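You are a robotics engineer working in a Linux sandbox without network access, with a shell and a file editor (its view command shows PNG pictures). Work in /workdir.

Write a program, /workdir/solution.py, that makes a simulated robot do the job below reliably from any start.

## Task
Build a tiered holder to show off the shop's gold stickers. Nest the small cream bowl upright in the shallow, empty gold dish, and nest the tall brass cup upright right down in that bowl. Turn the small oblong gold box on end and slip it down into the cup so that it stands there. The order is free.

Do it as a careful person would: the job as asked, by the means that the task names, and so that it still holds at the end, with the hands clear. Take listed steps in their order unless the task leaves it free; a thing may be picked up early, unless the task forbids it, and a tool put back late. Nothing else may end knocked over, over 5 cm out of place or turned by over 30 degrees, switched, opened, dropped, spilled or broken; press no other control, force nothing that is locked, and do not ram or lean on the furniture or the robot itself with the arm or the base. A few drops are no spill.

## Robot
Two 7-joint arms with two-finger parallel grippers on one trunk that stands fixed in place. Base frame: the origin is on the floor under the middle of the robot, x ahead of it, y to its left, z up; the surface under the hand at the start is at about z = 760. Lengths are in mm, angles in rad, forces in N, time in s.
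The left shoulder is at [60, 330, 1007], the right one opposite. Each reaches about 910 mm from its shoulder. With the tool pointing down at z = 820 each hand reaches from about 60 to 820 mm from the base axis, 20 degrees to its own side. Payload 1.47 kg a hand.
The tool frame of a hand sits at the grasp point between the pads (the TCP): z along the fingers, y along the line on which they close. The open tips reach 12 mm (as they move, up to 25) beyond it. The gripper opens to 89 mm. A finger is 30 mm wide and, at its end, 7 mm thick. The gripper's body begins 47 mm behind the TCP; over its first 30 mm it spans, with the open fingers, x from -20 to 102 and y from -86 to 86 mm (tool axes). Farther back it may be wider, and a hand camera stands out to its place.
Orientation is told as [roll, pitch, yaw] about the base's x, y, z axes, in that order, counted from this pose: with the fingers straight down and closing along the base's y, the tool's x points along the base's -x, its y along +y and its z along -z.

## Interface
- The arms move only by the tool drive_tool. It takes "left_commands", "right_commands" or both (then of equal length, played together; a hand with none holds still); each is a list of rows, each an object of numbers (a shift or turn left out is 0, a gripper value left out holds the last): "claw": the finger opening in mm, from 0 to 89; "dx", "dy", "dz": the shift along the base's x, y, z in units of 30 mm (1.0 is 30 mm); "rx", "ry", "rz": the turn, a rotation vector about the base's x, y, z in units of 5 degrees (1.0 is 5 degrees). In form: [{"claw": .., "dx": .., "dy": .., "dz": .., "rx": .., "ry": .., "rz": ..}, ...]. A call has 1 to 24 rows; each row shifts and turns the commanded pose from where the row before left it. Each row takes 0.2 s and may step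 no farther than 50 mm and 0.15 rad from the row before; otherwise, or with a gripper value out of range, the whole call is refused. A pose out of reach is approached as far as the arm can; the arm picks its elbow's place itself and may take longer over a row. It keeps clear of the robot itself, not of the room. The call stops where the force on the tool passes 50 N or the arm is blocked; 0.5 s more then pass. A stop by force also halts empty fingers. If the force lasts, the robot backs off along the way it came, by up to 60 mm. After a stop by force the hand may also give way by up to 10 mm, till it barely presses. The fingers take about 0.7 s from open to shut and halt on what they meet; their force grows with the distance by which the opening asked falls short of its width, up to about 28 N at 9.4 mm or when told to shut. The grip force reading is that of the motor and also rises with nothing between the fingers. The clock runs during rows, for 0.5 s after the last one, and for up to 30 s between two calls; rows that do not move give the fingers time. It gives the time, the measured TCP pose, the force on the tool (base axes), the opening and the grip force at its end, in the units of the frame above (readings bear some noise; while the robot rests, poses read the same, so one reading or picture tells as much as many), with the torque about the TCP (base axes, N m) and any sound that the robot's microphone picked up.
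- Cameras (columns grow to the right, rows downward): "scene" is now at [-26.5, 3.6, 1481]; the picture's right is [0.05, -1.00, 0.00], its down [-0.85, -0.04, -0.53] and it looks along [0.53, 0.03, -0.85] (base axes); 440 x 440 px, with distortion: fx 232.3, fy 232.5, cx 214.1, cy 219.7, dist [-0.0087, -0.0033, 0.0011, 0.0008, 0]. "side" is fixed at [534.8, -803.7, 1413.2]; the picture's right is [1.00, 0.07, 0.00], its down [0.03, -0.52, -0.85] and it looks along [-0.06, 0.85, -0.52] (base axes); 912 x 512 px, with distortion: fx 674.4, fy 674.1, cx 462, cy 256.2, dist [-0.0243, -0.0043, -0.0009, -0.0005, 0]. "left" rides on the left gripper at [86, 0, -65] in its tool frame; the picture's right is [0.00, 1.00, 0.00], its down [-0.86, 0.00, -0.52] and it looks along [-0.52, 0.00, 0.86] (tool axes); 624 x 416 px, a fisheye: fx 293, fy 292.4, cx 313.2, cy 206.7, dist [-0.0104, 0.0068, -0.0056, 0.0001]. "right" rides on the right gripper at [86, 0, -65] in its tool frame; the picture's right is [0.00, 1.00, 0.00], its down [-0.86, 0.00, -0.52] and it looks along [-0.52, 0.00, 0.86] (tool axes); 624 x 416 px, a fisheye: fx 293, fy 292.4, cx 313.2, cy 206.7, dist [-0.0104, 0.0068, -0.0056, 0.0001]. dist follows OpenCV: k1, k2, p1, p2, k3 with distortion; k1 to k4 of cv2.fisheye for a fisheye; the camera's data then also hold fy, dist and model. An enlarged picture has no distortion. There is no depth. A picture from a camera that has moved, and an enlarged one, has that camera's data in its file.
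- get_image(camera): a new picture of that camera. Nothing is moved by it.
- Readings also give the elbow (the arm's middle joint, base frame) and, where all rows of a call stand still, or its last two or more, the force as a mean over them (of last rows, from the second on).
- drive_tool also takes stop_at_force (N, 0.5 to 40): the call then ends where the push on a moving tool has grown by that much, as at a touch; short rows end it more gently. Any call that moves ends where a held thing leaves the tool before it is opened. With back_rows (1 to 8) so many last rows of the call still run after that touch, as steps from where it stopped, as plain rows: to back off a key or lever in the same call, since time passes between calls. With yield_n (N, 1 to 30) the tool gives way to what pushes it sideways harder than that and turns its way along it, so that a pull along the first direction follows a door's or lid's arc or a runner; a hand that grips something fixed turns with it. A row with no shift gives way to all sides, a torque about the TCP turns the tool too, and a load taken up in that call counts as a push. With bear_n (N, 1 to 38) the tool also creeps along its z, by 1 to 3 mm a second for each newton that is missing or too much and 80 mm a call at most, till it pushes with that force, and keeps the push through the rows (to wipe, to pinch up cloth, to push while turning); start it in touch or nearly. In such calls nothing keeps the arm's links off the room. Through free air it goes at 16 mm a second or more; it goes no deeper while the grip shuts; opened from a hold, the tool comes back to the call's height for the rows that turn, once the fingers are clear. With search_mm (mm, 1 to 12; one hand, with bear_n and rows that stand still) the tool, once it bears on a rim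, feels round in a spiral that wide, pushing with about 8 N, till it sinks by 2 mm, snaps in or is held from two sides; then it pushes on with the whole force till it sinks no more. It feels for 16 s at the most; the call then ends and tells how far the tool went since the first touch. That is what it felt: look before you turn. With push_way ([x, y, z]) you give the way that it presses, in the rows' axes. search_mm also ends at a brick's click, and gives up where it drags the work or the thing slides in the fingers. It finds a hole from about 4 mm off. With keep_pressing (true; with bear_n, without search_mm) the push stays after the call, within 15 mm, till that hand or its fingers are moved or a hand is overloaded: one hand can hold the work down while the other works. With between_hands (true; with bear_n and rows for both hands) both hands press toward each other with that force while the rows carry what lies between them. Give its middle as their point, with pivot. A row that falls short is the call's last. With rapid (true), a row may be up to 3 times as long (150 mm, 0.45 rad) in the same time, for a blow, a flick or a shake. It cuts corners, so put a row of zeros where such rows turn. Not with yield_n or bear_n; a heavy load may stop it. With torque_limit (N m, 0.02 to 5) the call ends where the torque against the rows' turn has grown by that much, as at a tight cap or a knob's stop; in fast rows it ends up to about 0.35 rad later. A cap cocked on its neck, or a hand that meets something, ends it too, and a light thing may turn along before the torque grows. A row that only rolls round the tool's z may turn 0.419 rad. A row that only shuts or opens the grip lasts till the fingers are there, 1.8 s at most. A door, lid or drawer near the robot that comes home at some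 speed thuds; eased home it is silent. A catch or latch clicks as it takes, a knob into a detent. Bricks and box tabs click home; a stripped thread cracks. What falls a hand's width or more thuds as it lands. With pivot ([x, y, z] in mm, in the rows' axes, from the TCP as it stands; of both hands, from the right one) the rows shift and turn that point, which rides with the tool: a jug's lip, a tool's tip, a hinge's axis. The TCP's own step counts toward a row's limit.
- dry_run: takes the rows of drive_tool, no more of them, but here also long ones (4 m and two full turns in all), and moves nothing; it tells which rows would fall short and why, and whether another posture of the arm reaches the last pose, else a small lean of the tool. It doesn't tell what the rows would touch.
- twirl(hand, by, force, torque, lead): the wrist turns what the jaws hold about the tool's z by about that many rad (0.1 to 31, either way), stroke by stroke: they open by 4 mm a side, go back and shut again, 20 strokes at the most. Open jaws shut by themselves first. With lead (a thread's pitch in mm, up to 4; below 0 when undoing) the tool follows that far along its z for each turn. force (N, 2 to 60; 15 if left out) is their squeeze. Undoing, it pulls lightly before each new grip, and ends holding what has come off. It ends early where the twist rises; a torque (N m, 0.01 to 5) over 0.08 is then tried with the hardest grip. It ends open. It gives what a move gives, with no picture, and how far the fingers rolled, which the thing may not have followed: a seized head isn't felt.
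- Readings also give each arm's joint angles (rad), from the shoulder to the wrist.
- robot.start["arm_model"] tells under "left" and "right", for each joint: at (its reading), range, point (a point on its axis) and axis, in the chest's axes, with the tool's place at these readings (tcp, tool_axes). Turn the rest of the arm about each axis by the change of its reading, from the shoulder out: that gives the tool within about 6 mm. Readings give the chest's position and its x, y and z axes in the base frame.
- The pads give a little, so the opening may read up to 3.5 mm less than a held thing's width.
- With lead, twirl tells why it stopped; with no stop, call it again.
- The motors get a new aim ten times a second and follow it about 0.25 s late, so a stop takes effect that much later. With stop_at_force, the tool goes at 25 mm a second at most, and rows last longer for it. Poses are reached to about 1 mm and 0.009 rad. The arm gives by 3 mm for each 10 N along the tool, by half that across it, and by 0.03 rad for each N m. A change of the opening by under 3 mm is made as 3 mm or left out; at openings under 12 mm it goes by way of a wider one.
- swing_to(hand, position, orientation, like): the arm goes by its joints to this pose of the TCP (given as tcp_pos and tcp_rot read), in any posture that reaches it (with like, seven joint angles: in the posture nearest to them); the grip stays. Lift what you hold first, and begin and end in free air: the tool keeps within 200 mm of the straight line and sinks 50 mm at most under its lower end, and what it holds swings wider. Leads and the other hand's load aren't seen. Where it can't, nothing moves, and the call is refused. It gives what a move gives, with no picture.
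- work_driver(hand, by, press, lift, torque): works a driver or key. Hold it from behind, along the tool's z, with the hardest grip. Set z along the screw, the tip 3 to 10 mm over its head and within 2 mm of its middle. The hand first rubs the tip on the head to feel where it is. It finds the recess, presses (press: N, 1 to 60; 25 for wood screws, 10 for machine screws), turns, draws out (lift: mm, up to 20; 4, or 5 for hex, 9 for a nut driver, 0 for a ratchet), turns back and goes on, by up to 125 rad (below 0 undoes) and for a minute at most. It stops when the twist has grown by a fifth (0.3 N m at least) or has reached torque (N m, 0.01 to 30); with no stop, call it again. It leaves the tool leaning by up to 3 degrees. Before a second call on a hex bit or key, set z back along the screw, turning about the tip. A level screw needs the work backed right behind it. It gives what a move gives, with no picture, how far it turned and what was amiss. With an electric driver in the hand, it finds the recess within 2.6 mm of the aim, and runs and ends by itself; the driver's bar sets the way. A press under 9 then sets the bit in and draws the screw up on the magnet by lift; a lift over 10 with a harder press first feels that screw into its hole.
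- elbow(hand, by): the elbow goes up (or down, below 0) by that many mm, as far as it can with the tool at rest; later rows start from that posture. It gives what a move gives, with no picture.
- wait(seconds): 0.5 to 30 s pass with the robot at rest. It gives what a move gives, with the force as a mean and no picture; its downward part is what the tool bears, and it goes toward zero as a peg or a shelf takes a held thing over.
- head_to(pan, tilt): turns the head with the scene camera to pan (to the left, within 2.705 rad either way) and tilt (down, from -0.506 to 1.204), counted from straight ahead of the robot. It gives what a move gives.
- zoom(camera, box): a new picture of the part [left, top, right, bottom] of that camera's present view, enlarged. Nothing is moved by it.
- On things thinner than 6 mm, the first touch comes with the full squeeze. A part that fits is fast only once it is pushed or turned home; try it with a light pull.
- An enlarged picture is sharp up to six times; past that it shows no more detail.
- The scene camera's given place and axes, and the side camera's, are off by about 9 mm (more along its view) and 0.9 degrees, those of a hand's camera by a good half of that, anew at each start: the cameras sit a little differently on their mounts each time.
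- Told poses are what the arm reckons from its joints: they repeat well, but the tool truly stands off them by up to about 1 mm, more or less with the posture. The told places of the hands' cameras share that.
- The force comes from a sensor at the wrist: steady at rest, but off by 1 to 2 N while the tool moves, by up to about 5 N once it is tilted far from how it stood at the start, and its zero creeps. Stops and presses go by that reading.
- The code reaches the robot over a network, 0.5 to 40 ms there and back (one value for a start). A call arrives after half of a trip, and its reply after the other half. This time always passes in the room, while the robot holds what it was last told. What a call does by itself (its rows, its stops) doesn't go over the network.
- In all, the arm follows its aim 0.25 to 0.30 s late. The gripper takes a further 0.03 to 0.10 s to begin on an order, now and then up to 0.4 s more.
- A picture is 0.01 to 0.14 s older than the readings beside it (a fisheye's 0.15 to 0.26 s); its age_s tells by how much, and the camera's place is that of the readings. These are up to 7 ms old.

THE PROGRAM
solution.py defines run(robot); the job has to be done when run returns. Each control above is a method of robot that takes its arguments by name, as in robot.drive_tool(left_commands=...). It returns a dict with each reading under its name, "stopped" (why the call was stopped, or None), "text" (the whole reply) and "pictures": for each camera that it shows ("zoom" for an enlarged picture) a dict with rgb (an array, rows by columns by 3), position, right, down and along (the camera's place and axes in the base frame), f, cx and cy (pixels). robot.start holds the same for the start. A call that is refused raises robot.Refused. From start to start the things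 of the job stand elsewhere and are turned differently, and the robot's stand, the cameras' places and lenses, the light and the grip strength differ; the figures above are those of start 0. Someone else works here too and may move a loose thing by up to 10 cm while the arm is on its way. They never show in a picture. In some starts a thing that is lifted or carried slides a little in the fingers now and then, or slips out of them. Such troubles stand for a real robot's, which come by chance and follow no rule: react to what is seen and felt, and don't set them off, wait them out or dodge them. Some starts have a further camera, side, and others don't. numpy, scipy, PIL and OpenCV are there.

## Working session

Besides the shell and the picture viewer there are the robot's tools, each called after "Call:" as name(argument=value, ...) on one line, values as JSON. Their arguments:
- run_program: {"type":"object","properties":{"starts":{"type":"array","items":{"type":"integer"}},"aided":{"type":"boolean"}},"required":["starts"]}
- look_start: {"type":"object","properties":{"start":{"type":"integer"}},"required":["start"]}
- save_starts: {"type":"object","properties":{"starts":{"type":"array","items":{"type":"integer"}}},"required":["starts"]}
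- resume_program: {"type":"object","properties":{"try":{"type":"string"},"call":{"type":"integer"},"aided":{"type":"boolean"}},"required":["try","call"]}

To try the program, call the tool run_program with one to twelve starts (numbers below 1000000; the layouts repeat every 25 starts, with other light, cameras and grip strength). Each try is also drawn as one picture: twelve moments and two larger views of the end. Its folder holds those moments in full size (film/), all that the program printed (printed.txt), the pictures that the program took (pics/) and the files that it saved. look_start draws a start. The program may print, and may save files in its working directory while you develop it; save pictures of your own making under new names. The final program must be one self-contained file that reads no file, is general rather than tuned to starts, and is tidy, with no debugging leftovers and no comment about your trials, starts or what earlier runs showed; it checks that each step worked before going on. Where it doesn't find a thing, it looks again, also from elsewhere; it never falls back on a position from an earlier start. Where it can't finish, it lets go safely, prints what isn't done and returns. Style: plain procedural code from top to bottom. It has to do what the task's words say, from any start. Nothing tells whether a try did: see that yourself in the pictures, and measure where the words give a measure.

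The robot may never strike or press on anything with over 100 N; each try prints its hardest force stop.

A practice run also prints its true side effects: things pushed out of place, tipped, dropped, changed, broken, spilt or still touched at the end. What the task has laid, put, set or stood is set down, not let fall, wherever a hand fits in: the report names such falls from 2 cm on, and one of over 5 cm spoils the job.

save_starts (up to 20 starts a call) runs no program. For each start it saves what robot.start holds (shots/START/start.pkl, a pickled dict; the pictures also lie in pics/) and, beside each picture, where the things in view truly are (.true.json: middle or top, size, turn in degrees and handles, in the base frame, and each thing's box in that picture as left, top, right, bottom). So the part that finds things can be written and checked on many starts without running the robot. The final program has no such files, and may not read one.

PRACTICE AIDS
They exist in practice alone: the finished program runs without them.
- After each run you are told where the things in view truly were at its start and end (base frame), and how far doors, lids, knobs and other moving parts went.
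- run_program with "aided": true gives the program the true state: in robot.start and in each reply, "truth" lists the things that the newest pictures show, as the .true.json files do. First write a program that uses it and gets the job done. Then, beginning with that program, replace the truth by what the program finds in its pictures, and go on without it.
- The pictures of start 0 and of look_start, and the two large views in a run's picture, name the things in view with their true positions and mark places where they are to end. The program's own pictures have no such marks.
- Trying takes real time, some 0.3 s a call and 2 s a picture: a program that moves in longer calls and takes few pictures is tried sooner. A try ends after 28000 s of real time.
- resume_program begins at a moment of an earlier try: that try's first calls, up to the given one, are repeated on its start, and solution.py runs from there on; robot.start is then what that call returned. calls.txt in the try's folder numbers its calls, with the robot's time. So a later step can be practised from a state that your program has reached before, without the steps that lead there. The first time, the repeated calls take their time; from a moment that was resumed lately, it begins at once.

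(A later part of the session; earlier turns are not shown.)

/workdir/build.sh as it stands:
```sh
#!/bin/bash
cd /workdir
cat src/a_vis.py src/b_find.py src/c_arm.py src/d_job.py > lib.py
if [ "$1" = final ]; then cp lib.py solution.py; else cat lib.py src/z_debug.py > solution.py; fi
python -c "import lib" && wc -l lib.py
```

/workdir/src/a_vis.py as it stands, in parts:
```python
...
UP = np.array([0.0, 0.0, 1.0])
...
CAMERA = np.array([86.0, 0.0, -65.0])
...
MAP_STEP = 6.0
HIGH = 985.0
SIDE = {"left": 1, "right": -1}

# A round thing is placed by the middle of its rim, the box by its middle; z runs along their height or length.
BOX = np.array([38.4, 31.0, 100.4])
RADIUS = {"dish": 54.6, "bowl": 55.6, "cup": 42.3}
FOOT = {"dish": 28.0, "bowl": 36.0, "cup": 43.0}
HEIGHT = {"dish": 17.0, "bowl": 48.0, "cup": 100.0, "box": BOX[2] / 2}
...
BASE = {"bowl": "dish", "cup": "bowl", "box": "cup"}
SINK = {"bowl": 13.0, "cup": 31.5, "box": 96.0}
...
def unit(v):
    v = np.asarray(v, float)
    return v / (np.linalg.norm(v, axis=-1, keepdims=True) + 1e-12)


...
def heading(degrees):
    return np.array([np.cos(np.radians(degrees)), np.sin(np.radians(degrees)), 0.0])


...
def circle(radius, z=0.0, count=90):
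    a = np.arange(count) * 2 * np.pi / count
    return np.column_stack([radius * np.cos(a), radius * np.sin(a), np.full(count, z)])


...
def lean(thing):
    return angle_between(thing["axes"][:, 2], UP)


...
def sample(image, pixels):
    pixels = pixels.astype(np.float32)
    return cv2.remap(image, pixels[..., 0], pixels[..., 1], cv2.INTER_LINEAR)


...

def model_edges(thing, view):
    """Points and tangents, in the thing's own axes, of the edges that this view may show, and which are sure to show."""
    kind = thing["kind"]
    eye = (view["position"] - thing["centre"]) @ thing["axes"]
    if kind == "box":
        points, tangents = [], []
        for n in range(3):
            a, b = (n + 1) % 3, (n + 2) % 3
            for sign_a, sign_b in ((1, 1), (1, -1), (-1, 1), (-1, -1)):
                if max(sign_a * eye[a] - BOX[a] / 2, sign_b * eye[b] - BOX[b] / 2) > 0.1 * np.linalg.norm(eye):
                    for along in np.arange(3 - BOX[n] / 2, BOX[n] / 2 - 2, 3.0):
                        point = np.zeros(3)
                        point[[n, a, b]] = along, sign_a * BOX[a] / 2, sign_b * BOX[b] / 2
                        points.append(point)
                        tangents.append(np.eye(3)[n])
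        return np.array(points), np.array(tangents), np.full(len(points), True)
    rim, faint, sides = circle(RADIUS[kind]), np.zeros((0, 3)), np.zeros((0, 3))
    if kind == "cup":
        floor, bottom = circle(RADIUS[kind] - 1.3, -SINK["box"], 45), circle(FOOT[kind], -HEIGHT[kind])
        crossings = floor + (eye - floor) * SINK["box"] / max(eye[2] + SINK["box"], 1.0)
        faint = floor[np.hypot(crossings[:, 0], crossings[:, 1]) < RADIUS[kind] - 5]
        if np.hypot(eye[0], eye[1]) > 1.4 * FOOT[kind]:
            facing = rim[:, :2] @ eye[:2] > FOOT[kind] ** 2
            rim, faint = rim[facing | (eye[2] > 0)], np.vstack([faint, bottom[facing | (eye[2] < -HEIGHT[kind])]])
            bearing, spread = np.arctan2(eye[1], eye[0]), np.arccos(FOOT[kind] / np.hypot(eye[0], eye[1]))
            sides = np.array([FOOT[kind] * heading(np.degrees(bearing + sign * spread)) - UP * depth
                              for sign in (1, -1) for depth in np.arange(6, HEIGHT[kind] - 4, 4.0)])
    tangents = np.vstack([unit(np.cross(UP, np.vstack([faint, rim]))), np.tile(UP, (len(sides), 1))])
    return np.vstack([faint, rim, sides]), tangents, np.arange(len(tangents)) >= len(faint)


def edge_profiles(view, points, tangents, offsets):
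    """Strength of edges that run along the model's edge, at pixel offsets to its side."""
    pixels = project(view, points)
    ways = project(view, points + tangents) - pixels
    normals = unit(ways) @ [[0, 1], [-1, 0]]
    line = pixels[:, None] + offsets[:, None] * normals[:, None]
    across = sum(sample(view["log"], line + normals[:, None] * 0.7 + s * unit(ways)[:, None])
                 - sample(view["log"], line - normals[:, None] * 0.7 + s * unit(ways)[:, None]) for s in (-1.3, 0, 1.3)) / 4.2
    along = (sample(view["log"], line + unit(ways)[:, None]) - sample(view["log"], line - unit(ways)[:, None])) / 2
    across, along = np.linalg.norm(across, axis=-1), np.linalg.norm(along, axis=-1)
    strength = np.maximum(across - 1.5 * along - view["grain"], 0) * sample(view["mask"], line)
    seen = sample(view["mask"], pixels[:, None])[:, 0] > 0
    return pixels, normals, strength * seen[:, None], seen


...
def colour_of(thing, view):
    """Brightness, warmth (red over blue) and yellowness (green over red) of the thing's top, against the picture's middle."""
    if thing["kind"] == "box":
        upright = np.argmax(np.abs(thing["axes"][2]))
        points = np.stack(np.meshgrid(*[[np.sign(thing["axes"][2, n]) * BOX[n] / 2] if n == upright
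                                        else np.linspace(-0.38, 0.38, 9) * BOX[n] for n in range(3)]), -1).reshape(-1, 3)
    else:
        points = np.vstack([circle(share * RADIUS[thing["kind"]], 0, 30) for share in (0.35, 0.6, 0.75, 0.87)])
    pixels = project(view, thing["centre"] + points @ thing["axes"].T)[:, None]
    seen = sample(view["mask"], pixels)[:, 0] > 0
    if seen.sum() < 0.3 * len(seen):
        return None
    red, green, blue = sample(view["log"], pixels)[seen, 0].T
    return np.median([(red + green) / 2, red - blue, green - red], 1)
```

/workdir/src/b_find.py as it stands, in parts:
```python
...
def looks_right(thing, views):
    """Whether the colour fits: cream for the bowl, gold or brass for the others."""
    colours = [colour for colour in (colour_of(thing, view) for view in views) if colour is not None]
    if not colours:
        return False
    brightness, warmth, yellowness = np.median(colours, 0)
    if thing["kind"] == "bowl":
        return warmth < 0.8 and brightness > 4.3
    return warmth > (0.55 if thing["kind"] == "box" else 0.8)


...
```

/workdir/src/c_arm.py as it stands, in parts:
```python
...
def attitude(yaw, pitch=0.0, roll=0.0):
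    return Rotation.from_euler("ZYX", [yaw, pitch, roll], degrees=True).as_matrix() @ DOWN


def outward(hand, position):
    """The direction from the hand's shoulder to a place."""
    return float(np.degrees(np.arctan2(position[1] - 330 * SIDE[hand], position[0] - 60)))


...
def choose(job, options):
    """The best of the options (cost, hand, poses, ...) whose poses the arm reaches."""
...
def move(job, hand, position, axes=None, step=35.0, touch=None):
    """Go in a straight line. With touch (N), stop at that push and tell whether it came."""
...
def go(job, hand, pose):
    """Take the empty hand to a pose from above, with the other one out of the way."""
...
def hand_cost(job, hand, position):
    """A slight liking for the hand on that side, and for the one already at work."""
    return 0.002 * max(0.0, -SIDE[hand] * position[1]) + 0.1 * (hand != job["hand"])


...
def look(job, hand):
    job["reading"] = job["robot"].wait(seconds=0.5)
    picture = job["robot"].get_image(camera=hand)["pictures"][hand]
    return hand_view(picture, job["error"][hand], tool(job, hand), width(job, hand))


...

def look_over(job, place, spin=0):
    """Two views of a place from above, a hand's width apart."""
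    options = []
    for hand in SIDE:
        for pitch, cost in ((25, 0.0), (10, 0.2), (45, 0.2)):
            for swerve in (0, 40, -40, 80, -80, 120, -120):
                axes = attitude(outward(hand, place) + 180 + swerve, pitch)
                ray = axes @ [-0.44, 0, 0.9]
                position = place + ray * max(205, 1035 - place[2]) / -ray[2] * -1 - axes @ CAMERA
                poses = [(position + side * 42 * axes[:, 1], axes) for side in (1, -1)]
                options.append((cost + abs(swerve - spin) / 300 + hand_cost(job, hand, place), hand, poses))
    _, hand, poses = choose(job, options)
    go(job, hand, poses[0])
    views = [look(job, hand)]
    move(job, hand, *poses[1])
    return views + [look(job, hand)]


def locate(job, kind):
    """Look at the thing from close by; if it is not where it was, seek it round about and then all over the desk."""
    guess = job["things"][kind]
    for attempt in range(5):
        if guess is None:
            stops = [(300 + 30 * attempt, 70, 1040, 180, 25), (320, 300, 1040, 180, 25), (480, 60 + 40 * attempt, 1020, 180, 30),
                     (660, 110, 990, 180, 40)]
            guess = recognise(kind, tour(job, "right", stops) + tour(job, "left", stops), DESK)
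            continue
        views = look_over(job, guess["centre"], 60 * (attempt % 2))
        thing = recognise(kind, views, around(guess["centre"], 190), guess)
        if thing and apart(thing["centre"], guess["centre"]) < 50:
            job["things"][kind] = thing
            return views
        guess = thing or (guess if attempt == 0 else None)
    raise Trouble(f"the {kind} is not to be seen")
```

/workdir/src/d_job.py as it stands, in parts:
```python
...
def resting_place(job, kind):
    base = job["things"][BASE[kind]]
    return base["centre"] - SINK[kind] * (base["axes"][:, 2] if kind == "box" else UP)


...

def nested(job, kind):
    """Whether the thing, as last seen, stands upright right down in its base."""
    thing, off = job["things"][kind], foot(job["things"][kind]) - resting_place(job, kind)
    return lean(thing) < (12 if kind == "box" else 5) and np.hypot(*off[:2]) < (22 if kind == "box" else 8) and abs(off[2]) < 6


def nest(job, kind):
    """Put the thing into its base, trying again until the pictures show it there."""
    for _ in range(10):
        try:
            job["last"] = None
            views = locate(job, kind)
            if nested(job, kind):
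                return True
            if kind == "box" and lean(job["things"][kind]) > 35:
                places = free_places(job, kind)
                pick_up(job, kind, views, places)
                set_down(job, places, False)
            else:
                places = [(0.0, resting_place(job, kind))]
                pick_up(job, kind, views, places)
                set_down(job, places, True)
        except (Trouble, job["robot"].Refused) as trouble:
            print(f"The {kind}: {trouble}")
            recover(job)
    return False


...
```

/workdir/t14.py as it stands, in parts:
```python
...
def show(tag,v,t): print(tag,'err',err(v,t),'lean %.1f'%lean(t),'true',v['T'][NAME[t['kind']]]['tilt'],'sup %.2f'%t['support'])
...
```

```bash
cd /workdir && python - <<'EOF'
s=open('src/a_vis.py').read()
a=s.index('def model_edges'); b=s.index('def edge_profiles')
s=s[:a]+'''def model_edges(thing, view):
    """Points and tangents, in the thing's own axes, of the edges that this view may show, and which are sure to show."""
    kind = thing["kind"]
    eye = (view["position"] - thing["centre"]) @ thing["axes"]
    if kind == "box":
        points, tangents = [], []
        for n in range(3):
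            a, b = (n + 1) % 3, (n + 2) % 3
            for sign_a, sign_b in ((1, 1), (1, -1), (-1, 1), (-1, -1)):
                if max(sign_a * eye[a] - BOX[a] / 2, sign_b * eye[b] - BOX[b] / 2) > 0.1 * np.linalg.norm(eye):
                    for along in np.arange(3 - BOX[n] / 2, BOX[n] / 2 - 2, 3.0):
                        point = np.zeros(3)
                        point[[n, a, b]] = along, sign_a * BOX[a] / 2, sign_b * BOX[b] / 2
                        points.append(point)
                        tangents.append(np.eye(3)[n])
        points, face = np.array(points), np.argmax(np.abs(eye) - BOX / 2)
        return points, np.array(tangents), points[:, face] == np.sign(eye[face]) * BOX[face] / 2
    rim, bottom, sides = circle(RADIUS[kind]), np.zeros((0, 3)), np.zeros((0, 3))
    if kind == "cup" and np.hypot(eye[0], eye[1]) > max(1.4 * FOOT[kind], 0.5 * abs(eye[2])):
        facing = rim[:, :2] @ eye[:2] > FOOT[kind] ** 2
        rim = rim[facing | (eye[2] > 0)]
        bottom = circle(FOOT[kind], -HEIGHT[kind])[facing | (eye[2] < -HEIGHT[kind])]
        bearing, spread = np.arctan2(eye[1], eye[0]), np.arccos(FOOT[kind] / np.hypot(eye[0], eye[1]))
        sides = np.array([FOOT[kind] * heading(np.degrees(bearing + sign * spread)) - UP * depth
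                          for sign in (1, -1) for depth in np.arange(6, HEIGHT[kind] - 4, 4.0)])
    tangents = np.vstack([unit(np.cross(UP, np.vstack([bottom, rim]))), np.tile(UP, (len(sides), 1))])
    return np.vstack([bottom, rim, sides]), tangents, np.arange(len(tangents)) >= len(bottom)


'''+s[b:]
s=s.replace('''    seen = sample(view["mask"], pixels[:, None])[:, 0] > 0
    return pixels''','''    glare = sample(view["log"], line[:, np.abs(offsets) <= 2]).min((1, 2)) > GLARE
    seen = (sample(view["mask"], pixels[:, None])[:, 0] > 0) & ~glare
    return pixels''')
s=s.replace('''    seen = sample(view["mask"], pixels)[:, 0] > 0
    if seen.sum() < 0.3 * len(seen):
        return None
    red, green, blue = sample(view["log"], pixels)[seen, 0].T
    return np.median([(red + green) / 2, red - blue, green - red], 1)''','''    red, green, blue = sample(view["log"], pixels)[:, 0].T
    seen = (sample(view["mask"], pixels)[:, 0] > 0) & (green < GLARE)
    return np.column_stack([(red + green) / 2, red - blue])[seen]''')
s=s.replace('''"""Brightness, warmth (red over blue) and yellowness (green over red) of the thing's top, against the picture's middle."""''','''"""Brightness and warmth (red over blue) at points of the thing's top, but for those lost in glare."""''')
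s=s.replace('HIGH = 985.0\n','HIGH = 985.0\nGLARE = np.log(245 + 10)\n')
open('src/a_vis.py','w').write(s)
s=open('src/b_find.py').read()
s=s.replace('''    colours = [colour for colour in (colour_of(thing, view) for view in views) if colour is not None]
    if not colours:
        return False
    brightness, warmth, yellowness = np.median(colours, 0)
''','''    colours = np.vstack([colour_of(thing, view) for view in views])
    if len(colours) < 20:
        return thing["kind"] == "bowl"
    brightness, warmth = np.median(colours, 0)
''')
open('src/b_find.py','w').write(s)
s=open('src/c_arm.py').read()
a=s.index('def look_over'); b=s.index('def locate')
s=s[:a]+'''def look_over(job, place, spin=0):
    """Two views of a place: one from above and one aslant."""
    options = []
    for hand in SIDE:
        for pitch, cost in ((25, 0.0), (10, 0.1), (45, 0.2)):
            for swerve in (0, 40, -40, 80, -80, 120, -120):
                axes = attitude(outward(hand, place) + 180 + swerve, pitch)
                ray = axes @ [-0.44, 0, 0.9]
                position = place + ray * max(195, 1035 - place[2]) / ray[2] - axes @ CAMERA
                for side in (1, -1):
                    poses = [(position + side * shift * axes[:, 1], axes) for shift in (-15, 160)]
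                    options.append((cost + abs(swerve - spin) / 300 + hand_cost(job, hand, poses[1][0])
                                    + hand_cost(job, hand, place), hand, poses))
    _, hand, poses = choose(job, options)
    go(job, hand, poses[0])
    views = [look(job, hand)]
    move(job, hand, *poses[1])
    return views + [look(job, hand)]


'''+s[b:]
s=s.replace('''    """A slight liking for the hand on that side, and for the one already at work."""
    return 0.002 * max(0.0, -SIDE[hand] * position[1]) + 0.1 * (hand != job["hand"])''','''    """A liking for the hand on that side, and a slight one for the hand already at work."""
    return (max(0.0, -SIDE[hand] * position[1]) / 200) ** 2 + 0.05 * (hand != job["hand"])''')
open('src/c_arm.py','w').write(s)
s=open('src/d_job.py').read()
s=s.replace('''    base = job["things"][BASE[kind]]
    return base["centre"] - SINK[kind] * (base["axes"][:, 2] if kind == "box" else UP)''','''    return job["things"][BASE[kind]]["centre"] - SINK[kind] * UP''')
s=s.replace('''def nested(job, kind):''','''def nested(job, kind, slack):''')
s=s.replace('''return lean(thing) < (12 if kind == "box" else 5) and np.hypot(*off[:2]) < (22 if kind == "box" else 8) and abs(off[2]) < 6''','''return lean(thing) < (12 if kind == "box" else 7) + slack and np.hypot(*off[:2]) < (24 if kind == "box" else 10) + slack and abs(off[2]) < 7''')
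s=s.replace('''    for _ in range(10):
        try:
            job["last"] = None''','''    for attempt in range(10):
        try:
            job["last"] = None''').replace('if nested(job, kind):','if nested(job, kind, min(attempt, 5)):')
open('src/d_job.py','w').write(s)
EOF
./build.sh
```

```text
1016 lib.py
```

Call:
run_program(starts=[104,108,110,111,112,113,114,115], aided=true)

```text
start 104: the program ran to its end; ended at 301 s after 208 calls; force stops 0; side effects: none; picture: runs/010_start104/film.png
truly, at the start (base frame, mm): small bowl middle [298.0, -125.0, 784.0], turned 119.0 degrees; coin dish top [242.0, 107.0, 762.0], turned -16.0 degrees; brass cup middle [409.0, 211.0, 810.0], turned 173.0 degrees; bead bowl top [298.0, -125.0, 765.0], turned 119.0 degrees; gold sticker box middle [817.0, 83.0, 775.0], turned -92.0 degrees; brass cup top [409.0, 211.0, 764.0], turned 173.0 degrees; sticker pack middle [496.0, 245.0, 817.0], turned -90.0 degrees; sticker pack middle [524.0, 250.0, 819.0], turned -90.0 degrees; wooden rubber stamp middle [490.0, -100.0, 799.0], turned -90.0 degrees; sticker pack middle [538.0, 255.0, 821.0], turned -90.0 degrees; sticker pack middle [552.0, 263.0, 817.0], turned -90.0 degrees; sticker pack middle [566.0, 248.0, 817.0], turned -90.0 degrees; sticker pack middle [582.0, 232.0, 825.0], turned -90.0 degrees; sticker pack middle [595.0, 245.0, 819.0], turned -90.0 degrees; sticker pack middle [609.0, 234.0, 822.0], turned -90.0 degrees; clear tray middle [552.0, 248.0, 785.0], turned -90.0 degrees
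truly, at the end (base frame, mm): small bowl middle [242.0, 107.0, 788.0], turned 117.0 degrees; coin dish top [242.0, 107.0, 762.0], turned -16.0 degrees; brass cup middle [242.0, 108.0, 831.0], turned 169.0 degrees; bead bowl top [242.0, 107.0, 769.0], turned 117.0 degrees; gold sticker box middle [242.0, 110.0, 835.0], turned -92.0 degrees; brass cup top [242.0, 106.0, 785.0], turned 169.0 degrees; wrapping cloth middle [339.0, -581.0, 760.0], its own corners [[183.0, -422.0, 761.0], [181.0, -725.0, 761.0], [485.0, -733.0, 761.0], [487.0, -431.0, 761.0]], 100% lying open; postal scale tare button middle [529.0, -655.0, 779.0], slid to -0.0 (shut 0.0, open 2.0); eraser middle [485.0, 775.0, 766.0], turned -20.0 degrees; polishing block middle [400.0, 850.0, 786.0], turned -90.0 degrees; backing card middle [540.0, -360.0, 761.0], turned -92.0 degrees; sticker pack middle [496.0, 245.0, 817.0], turned -90.0 degrees; box lid middle [265.0, 935.0, 857.0], turned -87.0 degrees; postal scale middle [615.0, -600.0, 769.0], turned -90.0 degrees
truly, parts that move: stamp frame slides from 0 (shut) to 14 (open) mm: -0 at the start, -0 to -0 on the way, -0 at the end; wrapping drawer slides from 0 (shut) to 300 (open) mm: 0 at the start, 0 to 0 on the way, 0 at the end; postal scale tare button slides from 0 (shut) to 2 (open) mm: -0 at the start, -0 to -0 on the way, -0 at the end; tape drawer slides from 0 (shut) to 300 (open) mm: 0 at the start, 0 to 0 on the way, 0 at the end
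The bowl is in the dish.
The cup: the cup is no longer where it was
The cup is in the bowl.
The box is in the cup.

start 108: the program ran to its end; ended at 322 s after 216 calls; force stops 0; side effects: none; picture: runs/010_start108/film.png
truly, at the start (base frame, mm): small bowl middle [235.0, -218.0, 784.0], turned -79.0 degrees; coin dish top [338.0, -1.0, 762.0], turned -45.0 degrees; brass cup middle [401.0, 221.0, 810.0], turned -145.0 degrees; bead bowl top [235.0, -218.0, 765.0], turned -79.0 degrees; gold sticker box middle [817.0, 33.0, 775.0], turned -92.0 degrees; brass cup top [401.0, 221.0, 764.0], turned -145.0 degrees; sticker pack middle [496.0, 195.0, 817.0], turned -90.0 degrees; sticker pack middle [524.0, 200.0, 819.0], turned -90.0 degrees; sticker pack middle [538.0, 205.0, 821.0], turned -90.0 degrees; sticker pack middle [552.0, 213.0, 817.0], turned -90.0 degrees; sticker pack middle [566.0, 198.0, 817.0], turned -90.0 degrees; sticker pack middle [582.0, 182.0, 825.0], turned -90.0 degrees; coin dish middle [338.0, -1.0, 769.0], turned -45.0 degrees; sticker pack middle [595.0, 195.0, 819.0], turned -90.0 degrees; clear tray middle [552.0, 198.0, 785.0], turned -90.0 degrees; wooden rubber stamp middle [490.0, -150.0, 799.0], turned -90.0 degrees
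truly, at the end (base frame, mm): small bowl middle [337.0, 2.0, 788.0], turned -77.0 degrees; coin dish top [338.0, -1.0, 762.0], turned -45.0 degrees; brass cup middle [337.0, 3.0, 831.0], turned -144.0 degrees; bead bowl top [337.0, 2.0, 769.0], turned -77.0 degrees; gold sticker box middle [335.0, 8.0, 835.0], turned -92.0 degrees; brass cup top [338.0, 1.0, 785.0], turned -144.0 degrees; wrapping cloth middle [339.0, -631.0, 760.0], its own corners [[183.0, -472.0, 761.0], [181.0, -775.0, 761.0], [485.0, -783.0, 761.0], [487.0, -481.0, 761.0]], 100% lying open; polishing block middle [400.0, 800.0, 786.0], turned -90.0 degrees; eraser middle [485.0, 725.0, 766.0], turned -20.0 degrees; postal scale tare button middle [529.0, -705.0, 779.0], slid to -0.0 (shut 0.0, open 2.0); backing card middle [540.0, -410.0, 761.0], turned -92.0 degrees; gift box middle [265.0, 885.0, 808.0], turned -87.0 degrees; card drawer middle [380.0, 683.0, 659.0], slid to 0.0 (shut 0.0, open 300.0)
truly, parts that move: card drawer slides from 0 (shut) to 300 (open) mm: 0 at the start, 0 to 0 on the way, 0 at the end; stamp frame slides from 0 (shut) to 14 (open) mm: -0 at the start, -0 to -0 on the way, -0 at the end; wrapping drawer slides from 0 (shut) to 300 (open) mm: 0 at the start, 0 to 0 on the way, 0 at the end; postal scale tare button slides from 0 (shut) to 2 (open) mm: -0 at the start, -0 to -0 on the way, -0 at the end; tape drawer slides from 0 (shut) to 300 (open) mm: 0 at the start, 0 to 0 on the way, 0 at the end
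The bowl: the bowl is no longer where it was
The bowl is in the dish.
The cup is in the bowl.
The box is in the cup.

start 110: the program ran to its end; ended at 336 s after 235 calls; force stops 0; side effects: none; picture: runs/010_start110/film.png
truly, at the start (base frame, mm): small bowl middle [356.0, -242.0, 784.0], turned -170.0 degrees; coin dish top [280.0, -50.0, 762.0], turned 118.0 degrees; brass cup middle [299.0, 152.0, 810.0], turned -173.0 degrees; bead bowl top [356.0, -242.0, 765.0], turned -170.0 degrees; gold sticker box middle [817.0, 33.0, 775.0], turned -92.0 degrees; brass cup top [299.0, 152.0, 764.0], turned -173.0 degrees; sticker pack middle [496.0, 195.0, 817.0], turned -90.0 degrees; sticker pack middle [524.0, 200.0, 819.0], turned -90.0 degrees; sticker pack middle [538.0, 205.0, 821.0], turned -90.0 degrees; sticker pack middle [552.0, 213.0, 817.0], turned -90.0 degrees; sticker pack middle [582.0, 182.0, 825.0], turned -90.0 degrees; sticker pack middle [566.0, 198.0, 817.0], turned -90.0 degrees; sticker pack middle [595.0, 195.0, 819.0], turned -90.0 degrees; sticker pack middle [609.0, 184.0, 822.0], turned -90.0 degrees; clear tray middle [552.0, 198.0, 785.0], turned -90.0 degrees; kraft card middle [500.0, -20.0, 760.0], turned -93.0 degrees
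truly, at the end (base frame, mm): small bowl middle [268.0, -18.0, 788.0], turned -148.0 degrees; coin dish top [267.0, -18.0, 762.0], turned 121.0 degrees; brass cup middle [267.0, -18.0, 831.0], turned -173.0 degrees; bead bowl top [268.0, -18.0, 769.0], turned -148.0 degrees; gold sticker box middle [263.0, -19.0, 835.0], turned -53.0 degrees; brass cup top [269.0, -18.0, 785.0], turned -173.0 degrees; wrapping cloth middle [339.0, -631.0, 760.0], its own corners [[183.0, -472.0, 761.0], [181.0, -775.0, 761.0], [485.0, -783.0, 761.0], [487.0, -481.0, 761.0]], 100% lying open; polishing block middle [400.0, 800.0, 786.0], turned -90.0 degrees; box lid middle [265.0, 885.0, 857.0], turned -87.0 degrees; eraser middle [485.0, 725.0, 766.0], turned -20.0 degrees; postal scale tare button middle [529.0, -705.0, 779.0], slid to -0.0 (shut 0.0, open 2.0); backing card middle [540.0, -410.0, 761.0], turned -92.0 degrees; wrapping drawer middle [380.0, -403.0, 659.0], slid to 0.0 (shut 0.0, open 300.0); gift box middle [265.0, 885.0, 808.0], turned -87.0 degrees; card drawer middle [380.0, 683.0, 659.0], slid to 0.0 (shut 0.0, open 300.0)
truly, parts that move: card drawer slides from 0 (shut) to 300 (open) mm: 0 at the start, 0 to 0 on the way, 0 at the end; wrapping drawer slides from 0 (shut) to 300 (open) mm: 0 at the start, 0 to 0 on the way, 0 at the end; postal scale tare button slides from 0 (shut) to 2 (open) mm: -0 at the start, -0 to -0 on the way, -0 at the end; tape drawer slides from 0 (shut) to 300 (open) mm: 0 at the start, 0 to 0 on the way, 0 at the end
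The bowl: the dish is no longer where it was
The bowl is in the dish.
The cup is in the bowl.
The box is in the cup.

start 111: the program ran to its end; ended at 263 s after 187 calls; force stops 0; side effects: none; picture: runs/010_start111/film.png
truly, at the start (base frame, mm): small bowl middle [332.0, -197.0, 784.0], turned -142.0 degrees; coin dish top [356.0, 57.0, 762.0], turned -91.0 degrees; brass cup middle [303.0, 250.0, 810.0], turned 128.0 degrees; bead bowl top [332.0, -197.0, 765.0], turned -142.0 degrees; gold sticker box middle [817.0, 33.0, 775.0], turned -92.0 degrees; brass cup top [303.0, 250.0, 764.0], turned 128.0 degrees; sticker pack middle [496.0, 195.0, 817.0], turned -90.0 degrees; sticker pack middle [524.0, 200.0, 819.0], turned -90.0 degrees; sticker pack middle [538.0, 205.0, 821.0], turned -90.0 degrees; sticker pack middle [552.0, 213.0, 817.0], turned -90.0 degrees; sticker pack middle [566.0, 198.0, 817.0], turned -90.0 degrees; sticker pack middle [582.0, 182.0, 825.0], turned -90.0 degrees; sticker pack middle [595.0, 195.0, 819.0], turned -90.0 degrees; wooden rubber stamp middle [490.0, -150.0, 799.0], turned -90.0 degrees; sticker pack middle [609.0, 184.0, 822.0], turned -90.0 degrees; clear tray middle [552.0, 198.0, 785.0], turned -90.0 degrees
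truly, at the end (base frame, mm): small bowl middle [356.0, 56.0, 788.0], turned -143.0 degrees; coin dish top [356.0, 57.0, 762.0], turned -91.0 degrees; brass cup middle [356.0, 56.0, 831.0], turned 127.0 degrees; bead bowl top [356.0, 56.0, 769.0], turned -143.0 degrees; gold sticker box middle [356.0, 58.0, 835.0], turned -53.0 degrees; brass cup top [356.0, 55.0, 785.0], turned 127.0 degrees; wrapping cloth middle [339.0, -631.0, 760.0], its own corners [[183.0, -472.0, 761.0], [181.0, -775.0, 761.0], [485.0, -783.0, 761.0], [487.0, -481.0, 761.0]], 100% lying open; polishing block middle [400.0, 800.0, 786.0], turned -90.0 degrees; box lid middle [265.0, 885.0, 857.0], turned -87.0 degrees; eraser middle [485.0, 725.0, 766.0], turned -20.0 degrees; postal scale tare button middle [529.0, -705.0, 779.0], slid to -0.0 (shut 0.0, open 2.0); backing card middle [540.0, -410.0, 761.0], turned -92.0 degrees; gift box middle [265.0, 885.0, 808.0], turned -87.0 degrees; card drawer middle [380.0, 683.0, 659.0], slid to 0.0 (shut 0.0, open 300.0)
truly, parts that move: card drawer slides from 0 (shut) to 300 (open) mm: 0 at the start, 0 to 0 on the way, 0 at the end; stamp frame slides from 0 (shut) to 14 (open) mm: -0 at the start, -0 to -0 on the way, -0 at the end; wrapping drawer slides from 0 (shut) to 300 (open) mm: 0 at the start, 0 to 0 on the way, 0 at the end; postal scale tare button slides from 0 (shut) to 2 (open) mm: -0 at the start, -0 to -0 on the way, -0 at the end; tape drawer slides from 0 (shut) to 300 (open) mm: 0 at the start, 0 to 0 on the way, 0 at the end
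The bowl is in the dish.
The cup is in the bowl.
The box is in the cup.

start 112: the program crashed; ended at 376 s after 269 calls; force stops 0; side effects: none; picture: runs/010_start112/film.png
truly, at the start (base frame, mm): small bowl middle [246.0, -73.0, 784.0], turned -67.0 degrees; coin dish top [394.0, 21.0, 762.0], turned -94.0 degrees; brass cup middle [387.0, 252.0, 810.0], turned 114.0 degrees; bead bowl top [246.0, -73.0, 765.0], turned -67.0 degrees; gold sticker box middle [817.0, 33.0, 775.0], turned -92.0 degrees; brass cup top [387.0, 252.0, 764.0], turned 114.0 degrees; sticker pack middle [538.0, 205.0, 821.0], turned -90.0 degrees; sticker pack middle [496.0, 195.0, 817.0], turned -90.0 degrees; sticker pack middle [524.0, 200.0, 819.0], turned -90.0 degrees; wooden rubber stamp middle [490.0, -150.0, 799.0], turned -90.0 degrees; sticker pack middle [552.0, 213.0, 817.0], turned -90.0 degrees; coin dish middle [394.0, 21.0, 769.0], turned -94.0 degrees; sticker pack middle [566.0, 198.0, 817.0], turned -90.0 degrees; sticker pack middle [582.0, 182.0, 825.0], turned -90.0 degrees; sticker pack middle [595.0, 195.0, 819.0], turned -90.0 degrees; kraft card middle [500.0, -20.0, 760.0], turned -93.0 degrees
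truly, at the end (base frame, mm): small bowl middle [401.0, 20.0, 788.0], turned -67.0 degrees; coin dish top [397.0, 20.0, 762.0], turned -93.0 degrees; brass cup middle [401.0, 20.0, 831.0], turned 114.0 degrees; bead bowl top [401.0, 20.0, 769.0], turned -67.0 degrees; gold sticker box middle [387.0, 29.0, 835.0], turned -34.0 degrees; brass cup top [401.0, 19.0, 785.0], turned 114.0 degrees; coin dish middle [397.0, 20.0, 769.0], turned -93.0 degrees; kraft card middle [500.0, -20.0, 760.0], turned -93.0 degrees; sticker pack middle [496.0, 195.0, 817.0], turned -90.0 degrees; sticker pack middle [524.0, 200.0, 819.0], turned -90.0 degrees; wooden rubber stamp middle [490.0, -150.0, 799.0], turned -90.0 degrees; sticker pack middle [538.0, 205.0, 821.0], turned -90.0 degrees; sticker pack middle [582.0, 182.0, 825.0], turned -90.0 degrees; sticker pack middle [566.0, 198.0, 817.0], turned -90.0 degrees; sticker pack middle [552.0, 213.0, 817.0], turned -90.0 degrees; clear tray middle [552.0, 198.0, 785.0], turned -90.0 degrees
truly, parts that move: stamp frame slides from 0 (shut) to 14 (open) mm: -0 at the start, -0 to -0 on the way, -0 at the end; wrapping drawer slides from 0 (shut) to 300 (open) mm: 0 at the start, 0 to 0 on the way, 0 at the end; postal scale tare button slides from 0 (shut) to 2 (open) mm: -0 at the start, -0 to -0 on the way, -0 at the end; tape drawer slides from 0 (shut) to 300 (open) mm: 0 at the start, 0 to 0 on the way, 0 at the end
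The bowl: the bowl is no longer where it was
The bowl is in the dish.
The cup is in the bowl.
The box: the hand met something on its way to the box
The box: the hand met something on its way to the box
The box: the hand met something on its way to the box
The box: the fingers missed the box
Traceback (most recent call last):
  File "solution.py", line 997, in nest
    pick_up(job, kind, views, places)
    ~~~~~~~^^^^^^^^^^^^^^^^^^^^^^^^^^
  File "solution.py", line 1051, in g
    t=time.process_time(); r=f(*a,**k); _D['dt']=time.process_time()-t
                             ~^^^^^^^^
  File "solution.py", line 830, in pick_up
    raise Trouble(f"the fingers missed the {kind}")
<run_path>.Trouble: the fingers missed the box

During handling of the above exception, another exception occurred:

Traceback (most recent call last):
  File "solution.py", line 1074, in run
    try: _run(_Robot(robot))
         ~~~~^^^^^^^^^^^^^^^
  File "solution.py", line 1011, in run
    done = nest(job, kind)
  File "solution.py", line 1001, in nest
    recover(job)
    ~~~~~~~^^^^^
  File "solution.py", line 1051, in g
    t=time.process_time(); r=f(*a,**k); _D['dt']=time.process_time()-t
                             ~^^^^^^^^
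  File "solution.py", line 972, in recover
    rise(job, job["hand"])
    ~~~~^^^^^^^^^^^^^^^^^^
  File "solution.py", line 624, in rise
    move(job, hand, position + way * (HIGH - position[2]) / way[2])
    ~~~~^^^^^^^^^^^^^^^^^^^^^^^^^^^^^^^^^^^^^^^^^^^^^^^^^^^^^^^^^^^
  File "solution.py", line 611, in move
    raise Trouble("the arm fell short")
<run_path>.Trouble: the arm fell short

start 113: the program ran to its end; ended at 280 s after 190 calls; force stops 0; side effects: none; picture: runs/010_start113/film.png
truly, at the start (base frame, mm): small bowl middle [363.0, -215.0, 784.0], turned 171.0 degrees; coin dish top [389.0, 60.0, 762.0], turned -79.0 degrees; brass cup middle [225.0, 98.0, 810.0], turned 88.0 degrees; bead bowl top [363.0, -215.0, 765.0], turned 171.0 degrees; gold sticker box middle [817.0, 83.0, 775.0], turned -92.0 degrees; brass cup top [225.0, 98.0, 764.0], turned 88.0 degrees; wooden rubber stamp middle [490.0, -100.0, 799.0], turned -90.0 degrees; ink pad middle [540.0, -230.0, 768.0], turned -90.0 degrees; sticker pack middle [496.0, 245.0, 817.0], turned -90.0 degrees; kraft card middle [500.0, 30.0, 760.0], turned -93.0 degrees; coin dish middle [389.0, 60.0, 769.0], turned -79.0 degrees; sticker pack middle [524.0, 250.0, 819.0], turned -90.0 degrees; backing card middle [540.0, -360.0, 761.0], turned -92.0 degrees; sticker pack middle [538.0, 255.0, 821.0], turned -90.0 degrees; sticker pack middle [552.0, 263.0, 817.0], turned -90.0 degrees; sticker pack middle [566.0, 248.0, 817.0], turned -90.0 degrees
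truly, at the end (base frame, mm): small bowl middle [388.0, 63.0, 788.0], turned -149.0 degrees; coin dish top [389.0, 60.0, 762.0], turned -79.0 degrees; brass cup middle [387.0, 63.0, 831.0], turned 90.0 degrees; bead bowl top [388.0, 63.0, 769.0], turned -149.0 degrees; gold sticker box middle [386.0, 64.0, 835.0], turned -91.0 degrees; brass cup top [388.0, 62.0, 785.0], turned 90.0 degrees; wrapping cloth middle [339.0, -581.0, 760.0], its own corners [[183.0, -422.0, 761.0], [181.0, -725.0, 761.0], [485.0, -733.0, 761.0], [487.0, -431.0, 761.0]], 100% lying open; postal scale tare button middle [529.0, -655.0, 779.0], slid to -0.0 (shut 0.0, open 2.0); eraser middle [485.0, 775.0, 766.0], turned -20.0 degrees; polishing block middle [400.0, 850.0, 786.0], turned -90.0 degrees; backing card middle [540.0, -360.0, 761.0], turned -92.0 degrees; sticker pack middle [496.0, 245.0, 817.0], turned -90.0 degrees; box lid middle [265.0, 935.0, 857.0], turned -87.0 degrees; postal scale middle [615.0, -600.0, 769.0], turned -90.0 degrees
truly, parts that move: stamp frame slides from 0 (shut) to 14 (open) mm: -0 at the start, -0 to -0 on the way, -0 at the end; wrapping drawer slides from 0 (shut) to 300 (open) mm: 0 at the start, 0 to 0 on the way, 0 at the end; postal scale tare button slides from 0 (shut) to 2 (open) mm: -0 at the start, -0 to -0 on the way, -0 at the end; tape drawer slides from 0 (shut) to 300 (open) mm: 0 at the start, 0 to 0 on the way, 0 at the end
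The bowl is in the dish.
The cup is in the bowl.
The box is in the cup.

start 114: the program ran to its end; ended at 294 s after 195 calls; force stops 0; side effects: none; picture: runs/010_start114/film.png
truly, at the start (base frame, mm): small bowl middle [308.0, -237.0, 784.0], turned -123.0 degrees; coin dish top [378.0, 53.0, 762.0], turned -120.0 degrees; brass cup middle [284.0, 210.0, 810.0], turned 39.0 degrees; bead bowl top [308.0, -237.0, 765.0], turned -123.0 degrees; gold sticker box middle [817.0, 83.0, 775.0], turned -92.0 degrees; brass cup top [284.0, 210.0, 764.0], turned 39.0 degrees; sticker pack middle [496.0, 245.0, 817.0], turned -90.0 degrees; sticker pack middle [524.0, 250.0, 819.0], turned -90.0 degrees; coin dish middle [378.0, 53.0, 769.0], turned -120.0 degrees; sticker pack middle [538.0, 255.0, 821.0], turned -90.0 degrees; wooden rubber stamp middle [490.0, -100.0, 799.0], turned -90.0 degrees; sticker pack middle [552.0, 263.0, 817.0], turned -90.0 degrees; sticker pack middle [582.0, 232.0, 825.0], turned -90.0 degrees; sticker pack middle [566.0, 248.0, 817.0], turned -90.0 degrees; sticker pack middle [595.0, 245.0, 819.0], turned -90.0 degrees; kraft card middle [500.0, 30.0, 760.0], turned -93.0 degrees
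truly, at the end (base frame, mm): small bowl middle [379.0, 55.0, 788.0], turned -124.0 degrees; coin dish top [378.0, 53.0, 762.0], turned -120.0 degrees; brass cup middle [379.0, 55.0, 831.0], turned 37.0 degrees; bead bowl top [379.0, 55.0, 769.0], turned -124.0 degrees; gold sticker box middle [378.0, 56.0, 835.0], turned -51.0 degrees; brass cup top [380.0, 55.0, 785.0], turned 37.0 degrees; wrapping cloth middle [339.0, -581.0, 760.0], its own corners [[183.0, -422.0, 761.0], [181.0, -725.0, 761.0], [485.0, -733.0, 761.0], [487.0, -431.0, 761.0]], 100% lying open; postal scale tare button middle [529.0, -655.0, 779.0], slid to -0.0 (shut 0.0, open 2.0); eraser middle [485.0, 775.0, 766.0], turned -20.0 degrees; polishing block middle [400.0, 850.0, 786.0], turned -90.0 degrees; backing card middle [540.0, -360.0, 761.0], turned -92.0 degrees; sticker pack middle [496.0, 247.0, 817.0], turned -90.0 degrees; box lid middle [265.0, 935.0, 857.0], turned -87.0 degrees; postal scale middle [615.0, -600.0, 769.0], turned -90.0 degrees
truly, parts that move: stamp frame slides from 0 (shut) to 14 (open) mm: -0 at the start, -0 to -0 on the way, -0 at the end; wrapping drawer slides from 0 (shut) to 300 (open) mm: 0 at the start, 0 to 0 on the way, 0 at the end; postal scale tare button slides from 0 (shut) to 2 (open) mm: -0 at the start, -0 to -0 on the way, -0 at the end; tape drawer slides from 0 (shut) to 300 (open) mm: 0 at the start, 0 to 0 on the way, 0 at the end
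The bowl is in the dish.
The cup is in the bowl.
The box is in the cup.

start 115: the program ran to its end; ended at 289 s after 197 calls; force stops 0; side effects: none; picture: runs/010_start115/film.png
truly, at the start (base frame, mm): small bowl middle [257.0, -197.0, 784.0], turned -53.0 degrees; coin dish top [340.0, 41.0, 762.0], turned -40.0 degrees; brass cup middle [266.0, 192.0, 810.0], turned -140.0 degrees; bead bowl top [257.0, -197.0, 765.0], turned -53.0 degrees; gold sticker box middle [817.0, 33.0, 775.0], turned -92.0 degrees; brass cup top [266.0, 192.0, 764.0], turned -140.0 degrees; sticker pack middle [496.0, 195.0, 817.0], turned -90.0 degrees; sticker pack middle [524.0, 200.0, 819.0], turned -90.0 degrees; sticker pack middle [538.0, 205.0, 821.0], turned -90.0 degrees; sticker pack middle [552.0, 213.0, 817.0], turned -90.0 degrees; sticker pack middle [566.0, 198.0, 817.0], turned -90.0 degrees; sticker pack middle [582.0, 182.0, 825.0], turned -90.0 degrees; sticker pack middle [595.0, 195.0, 819.0], turned -90.0 degrees; sticker pack middle [609.0, 184.0, 822.0], turned -90.0 degrees; clear tray middle [552.0, 198.0, 785.0], turned -90.0 degrees; coin dish middle [340.0, 41.0, 769.0], turned -40.0 degrees
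truly, at the end (base frame, mm): small bowl middle [341.0, 41.0, 788.0], turned -53.0 degrees; coin dish top [340.0, 41.0, 762.0], turned -40.0 degrees; brass cup middle [340.0, 41.0, 831.0], turned -138.0 degrees; bead bowl top [341.0, 41.0, 769.0], turned -53.0 degrees; gold sticker box middle [339.0, 40.0, 835.0], turned -51.0 degrees; brass cup top [342.0, 41.0, 785.0], turned -138.0 degrees; wrapping cloth middle [339.0, -631.0, 760.0], its own corners [[183.0, -472.0, 761.0], [181.0, -775.0, 761.0], [485.0, -783.0, 761.0], [487.0, -481.0, 761.0]], 100% lying open; polishing block middle [400.0, 800.0, 786.0], turned -90.0 degrees; box lid middle [265.0, 885.0, 857.0], turned -87.0 degrees; eraser middle [485.0, 725.0, 766.0], turned -20.0 degrees; postal scale tare button middle [529.0, -705.0, 779.0], slid to -0.0 (shut 0.0, open 2.0); backing card middle [540.0, -410.0, 761.0], turned -92.0 degrees; gift box middle [265.0, 885.0, 808.0], turned -87.0 degrees; card drawer middle [380.0, 683.0, 659.0], slid to 0.0 (shut 0.0, open 300.0)
truly, parts that move: card drawer slides from 0 (shut) to 300 (open) mm: 0 at the start, 0 to 0 on the way, 0 at the end; stamp frame slides from 0 (shut) to 14 (open) mm: -0 at the start, -0 to -0 on the way, -0 at the end; wrapping drawer slides from 0 (shut) to 300 (open) mm: 0 at the start, 0 to 0 on the way, 0 at the end; postal scale tare button slides from 0 (shut) to 2 (open) mm: -0 at the start, -0 to -0 on the way, -0 at the end; tape drawer slides from 0 (shut) to 300 (open) mm: 0 at the start, 0 to 0 on the way, 0 at the end
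The bowl is in the dish.
The cup is in the bowl.
The box is in the cup.
```

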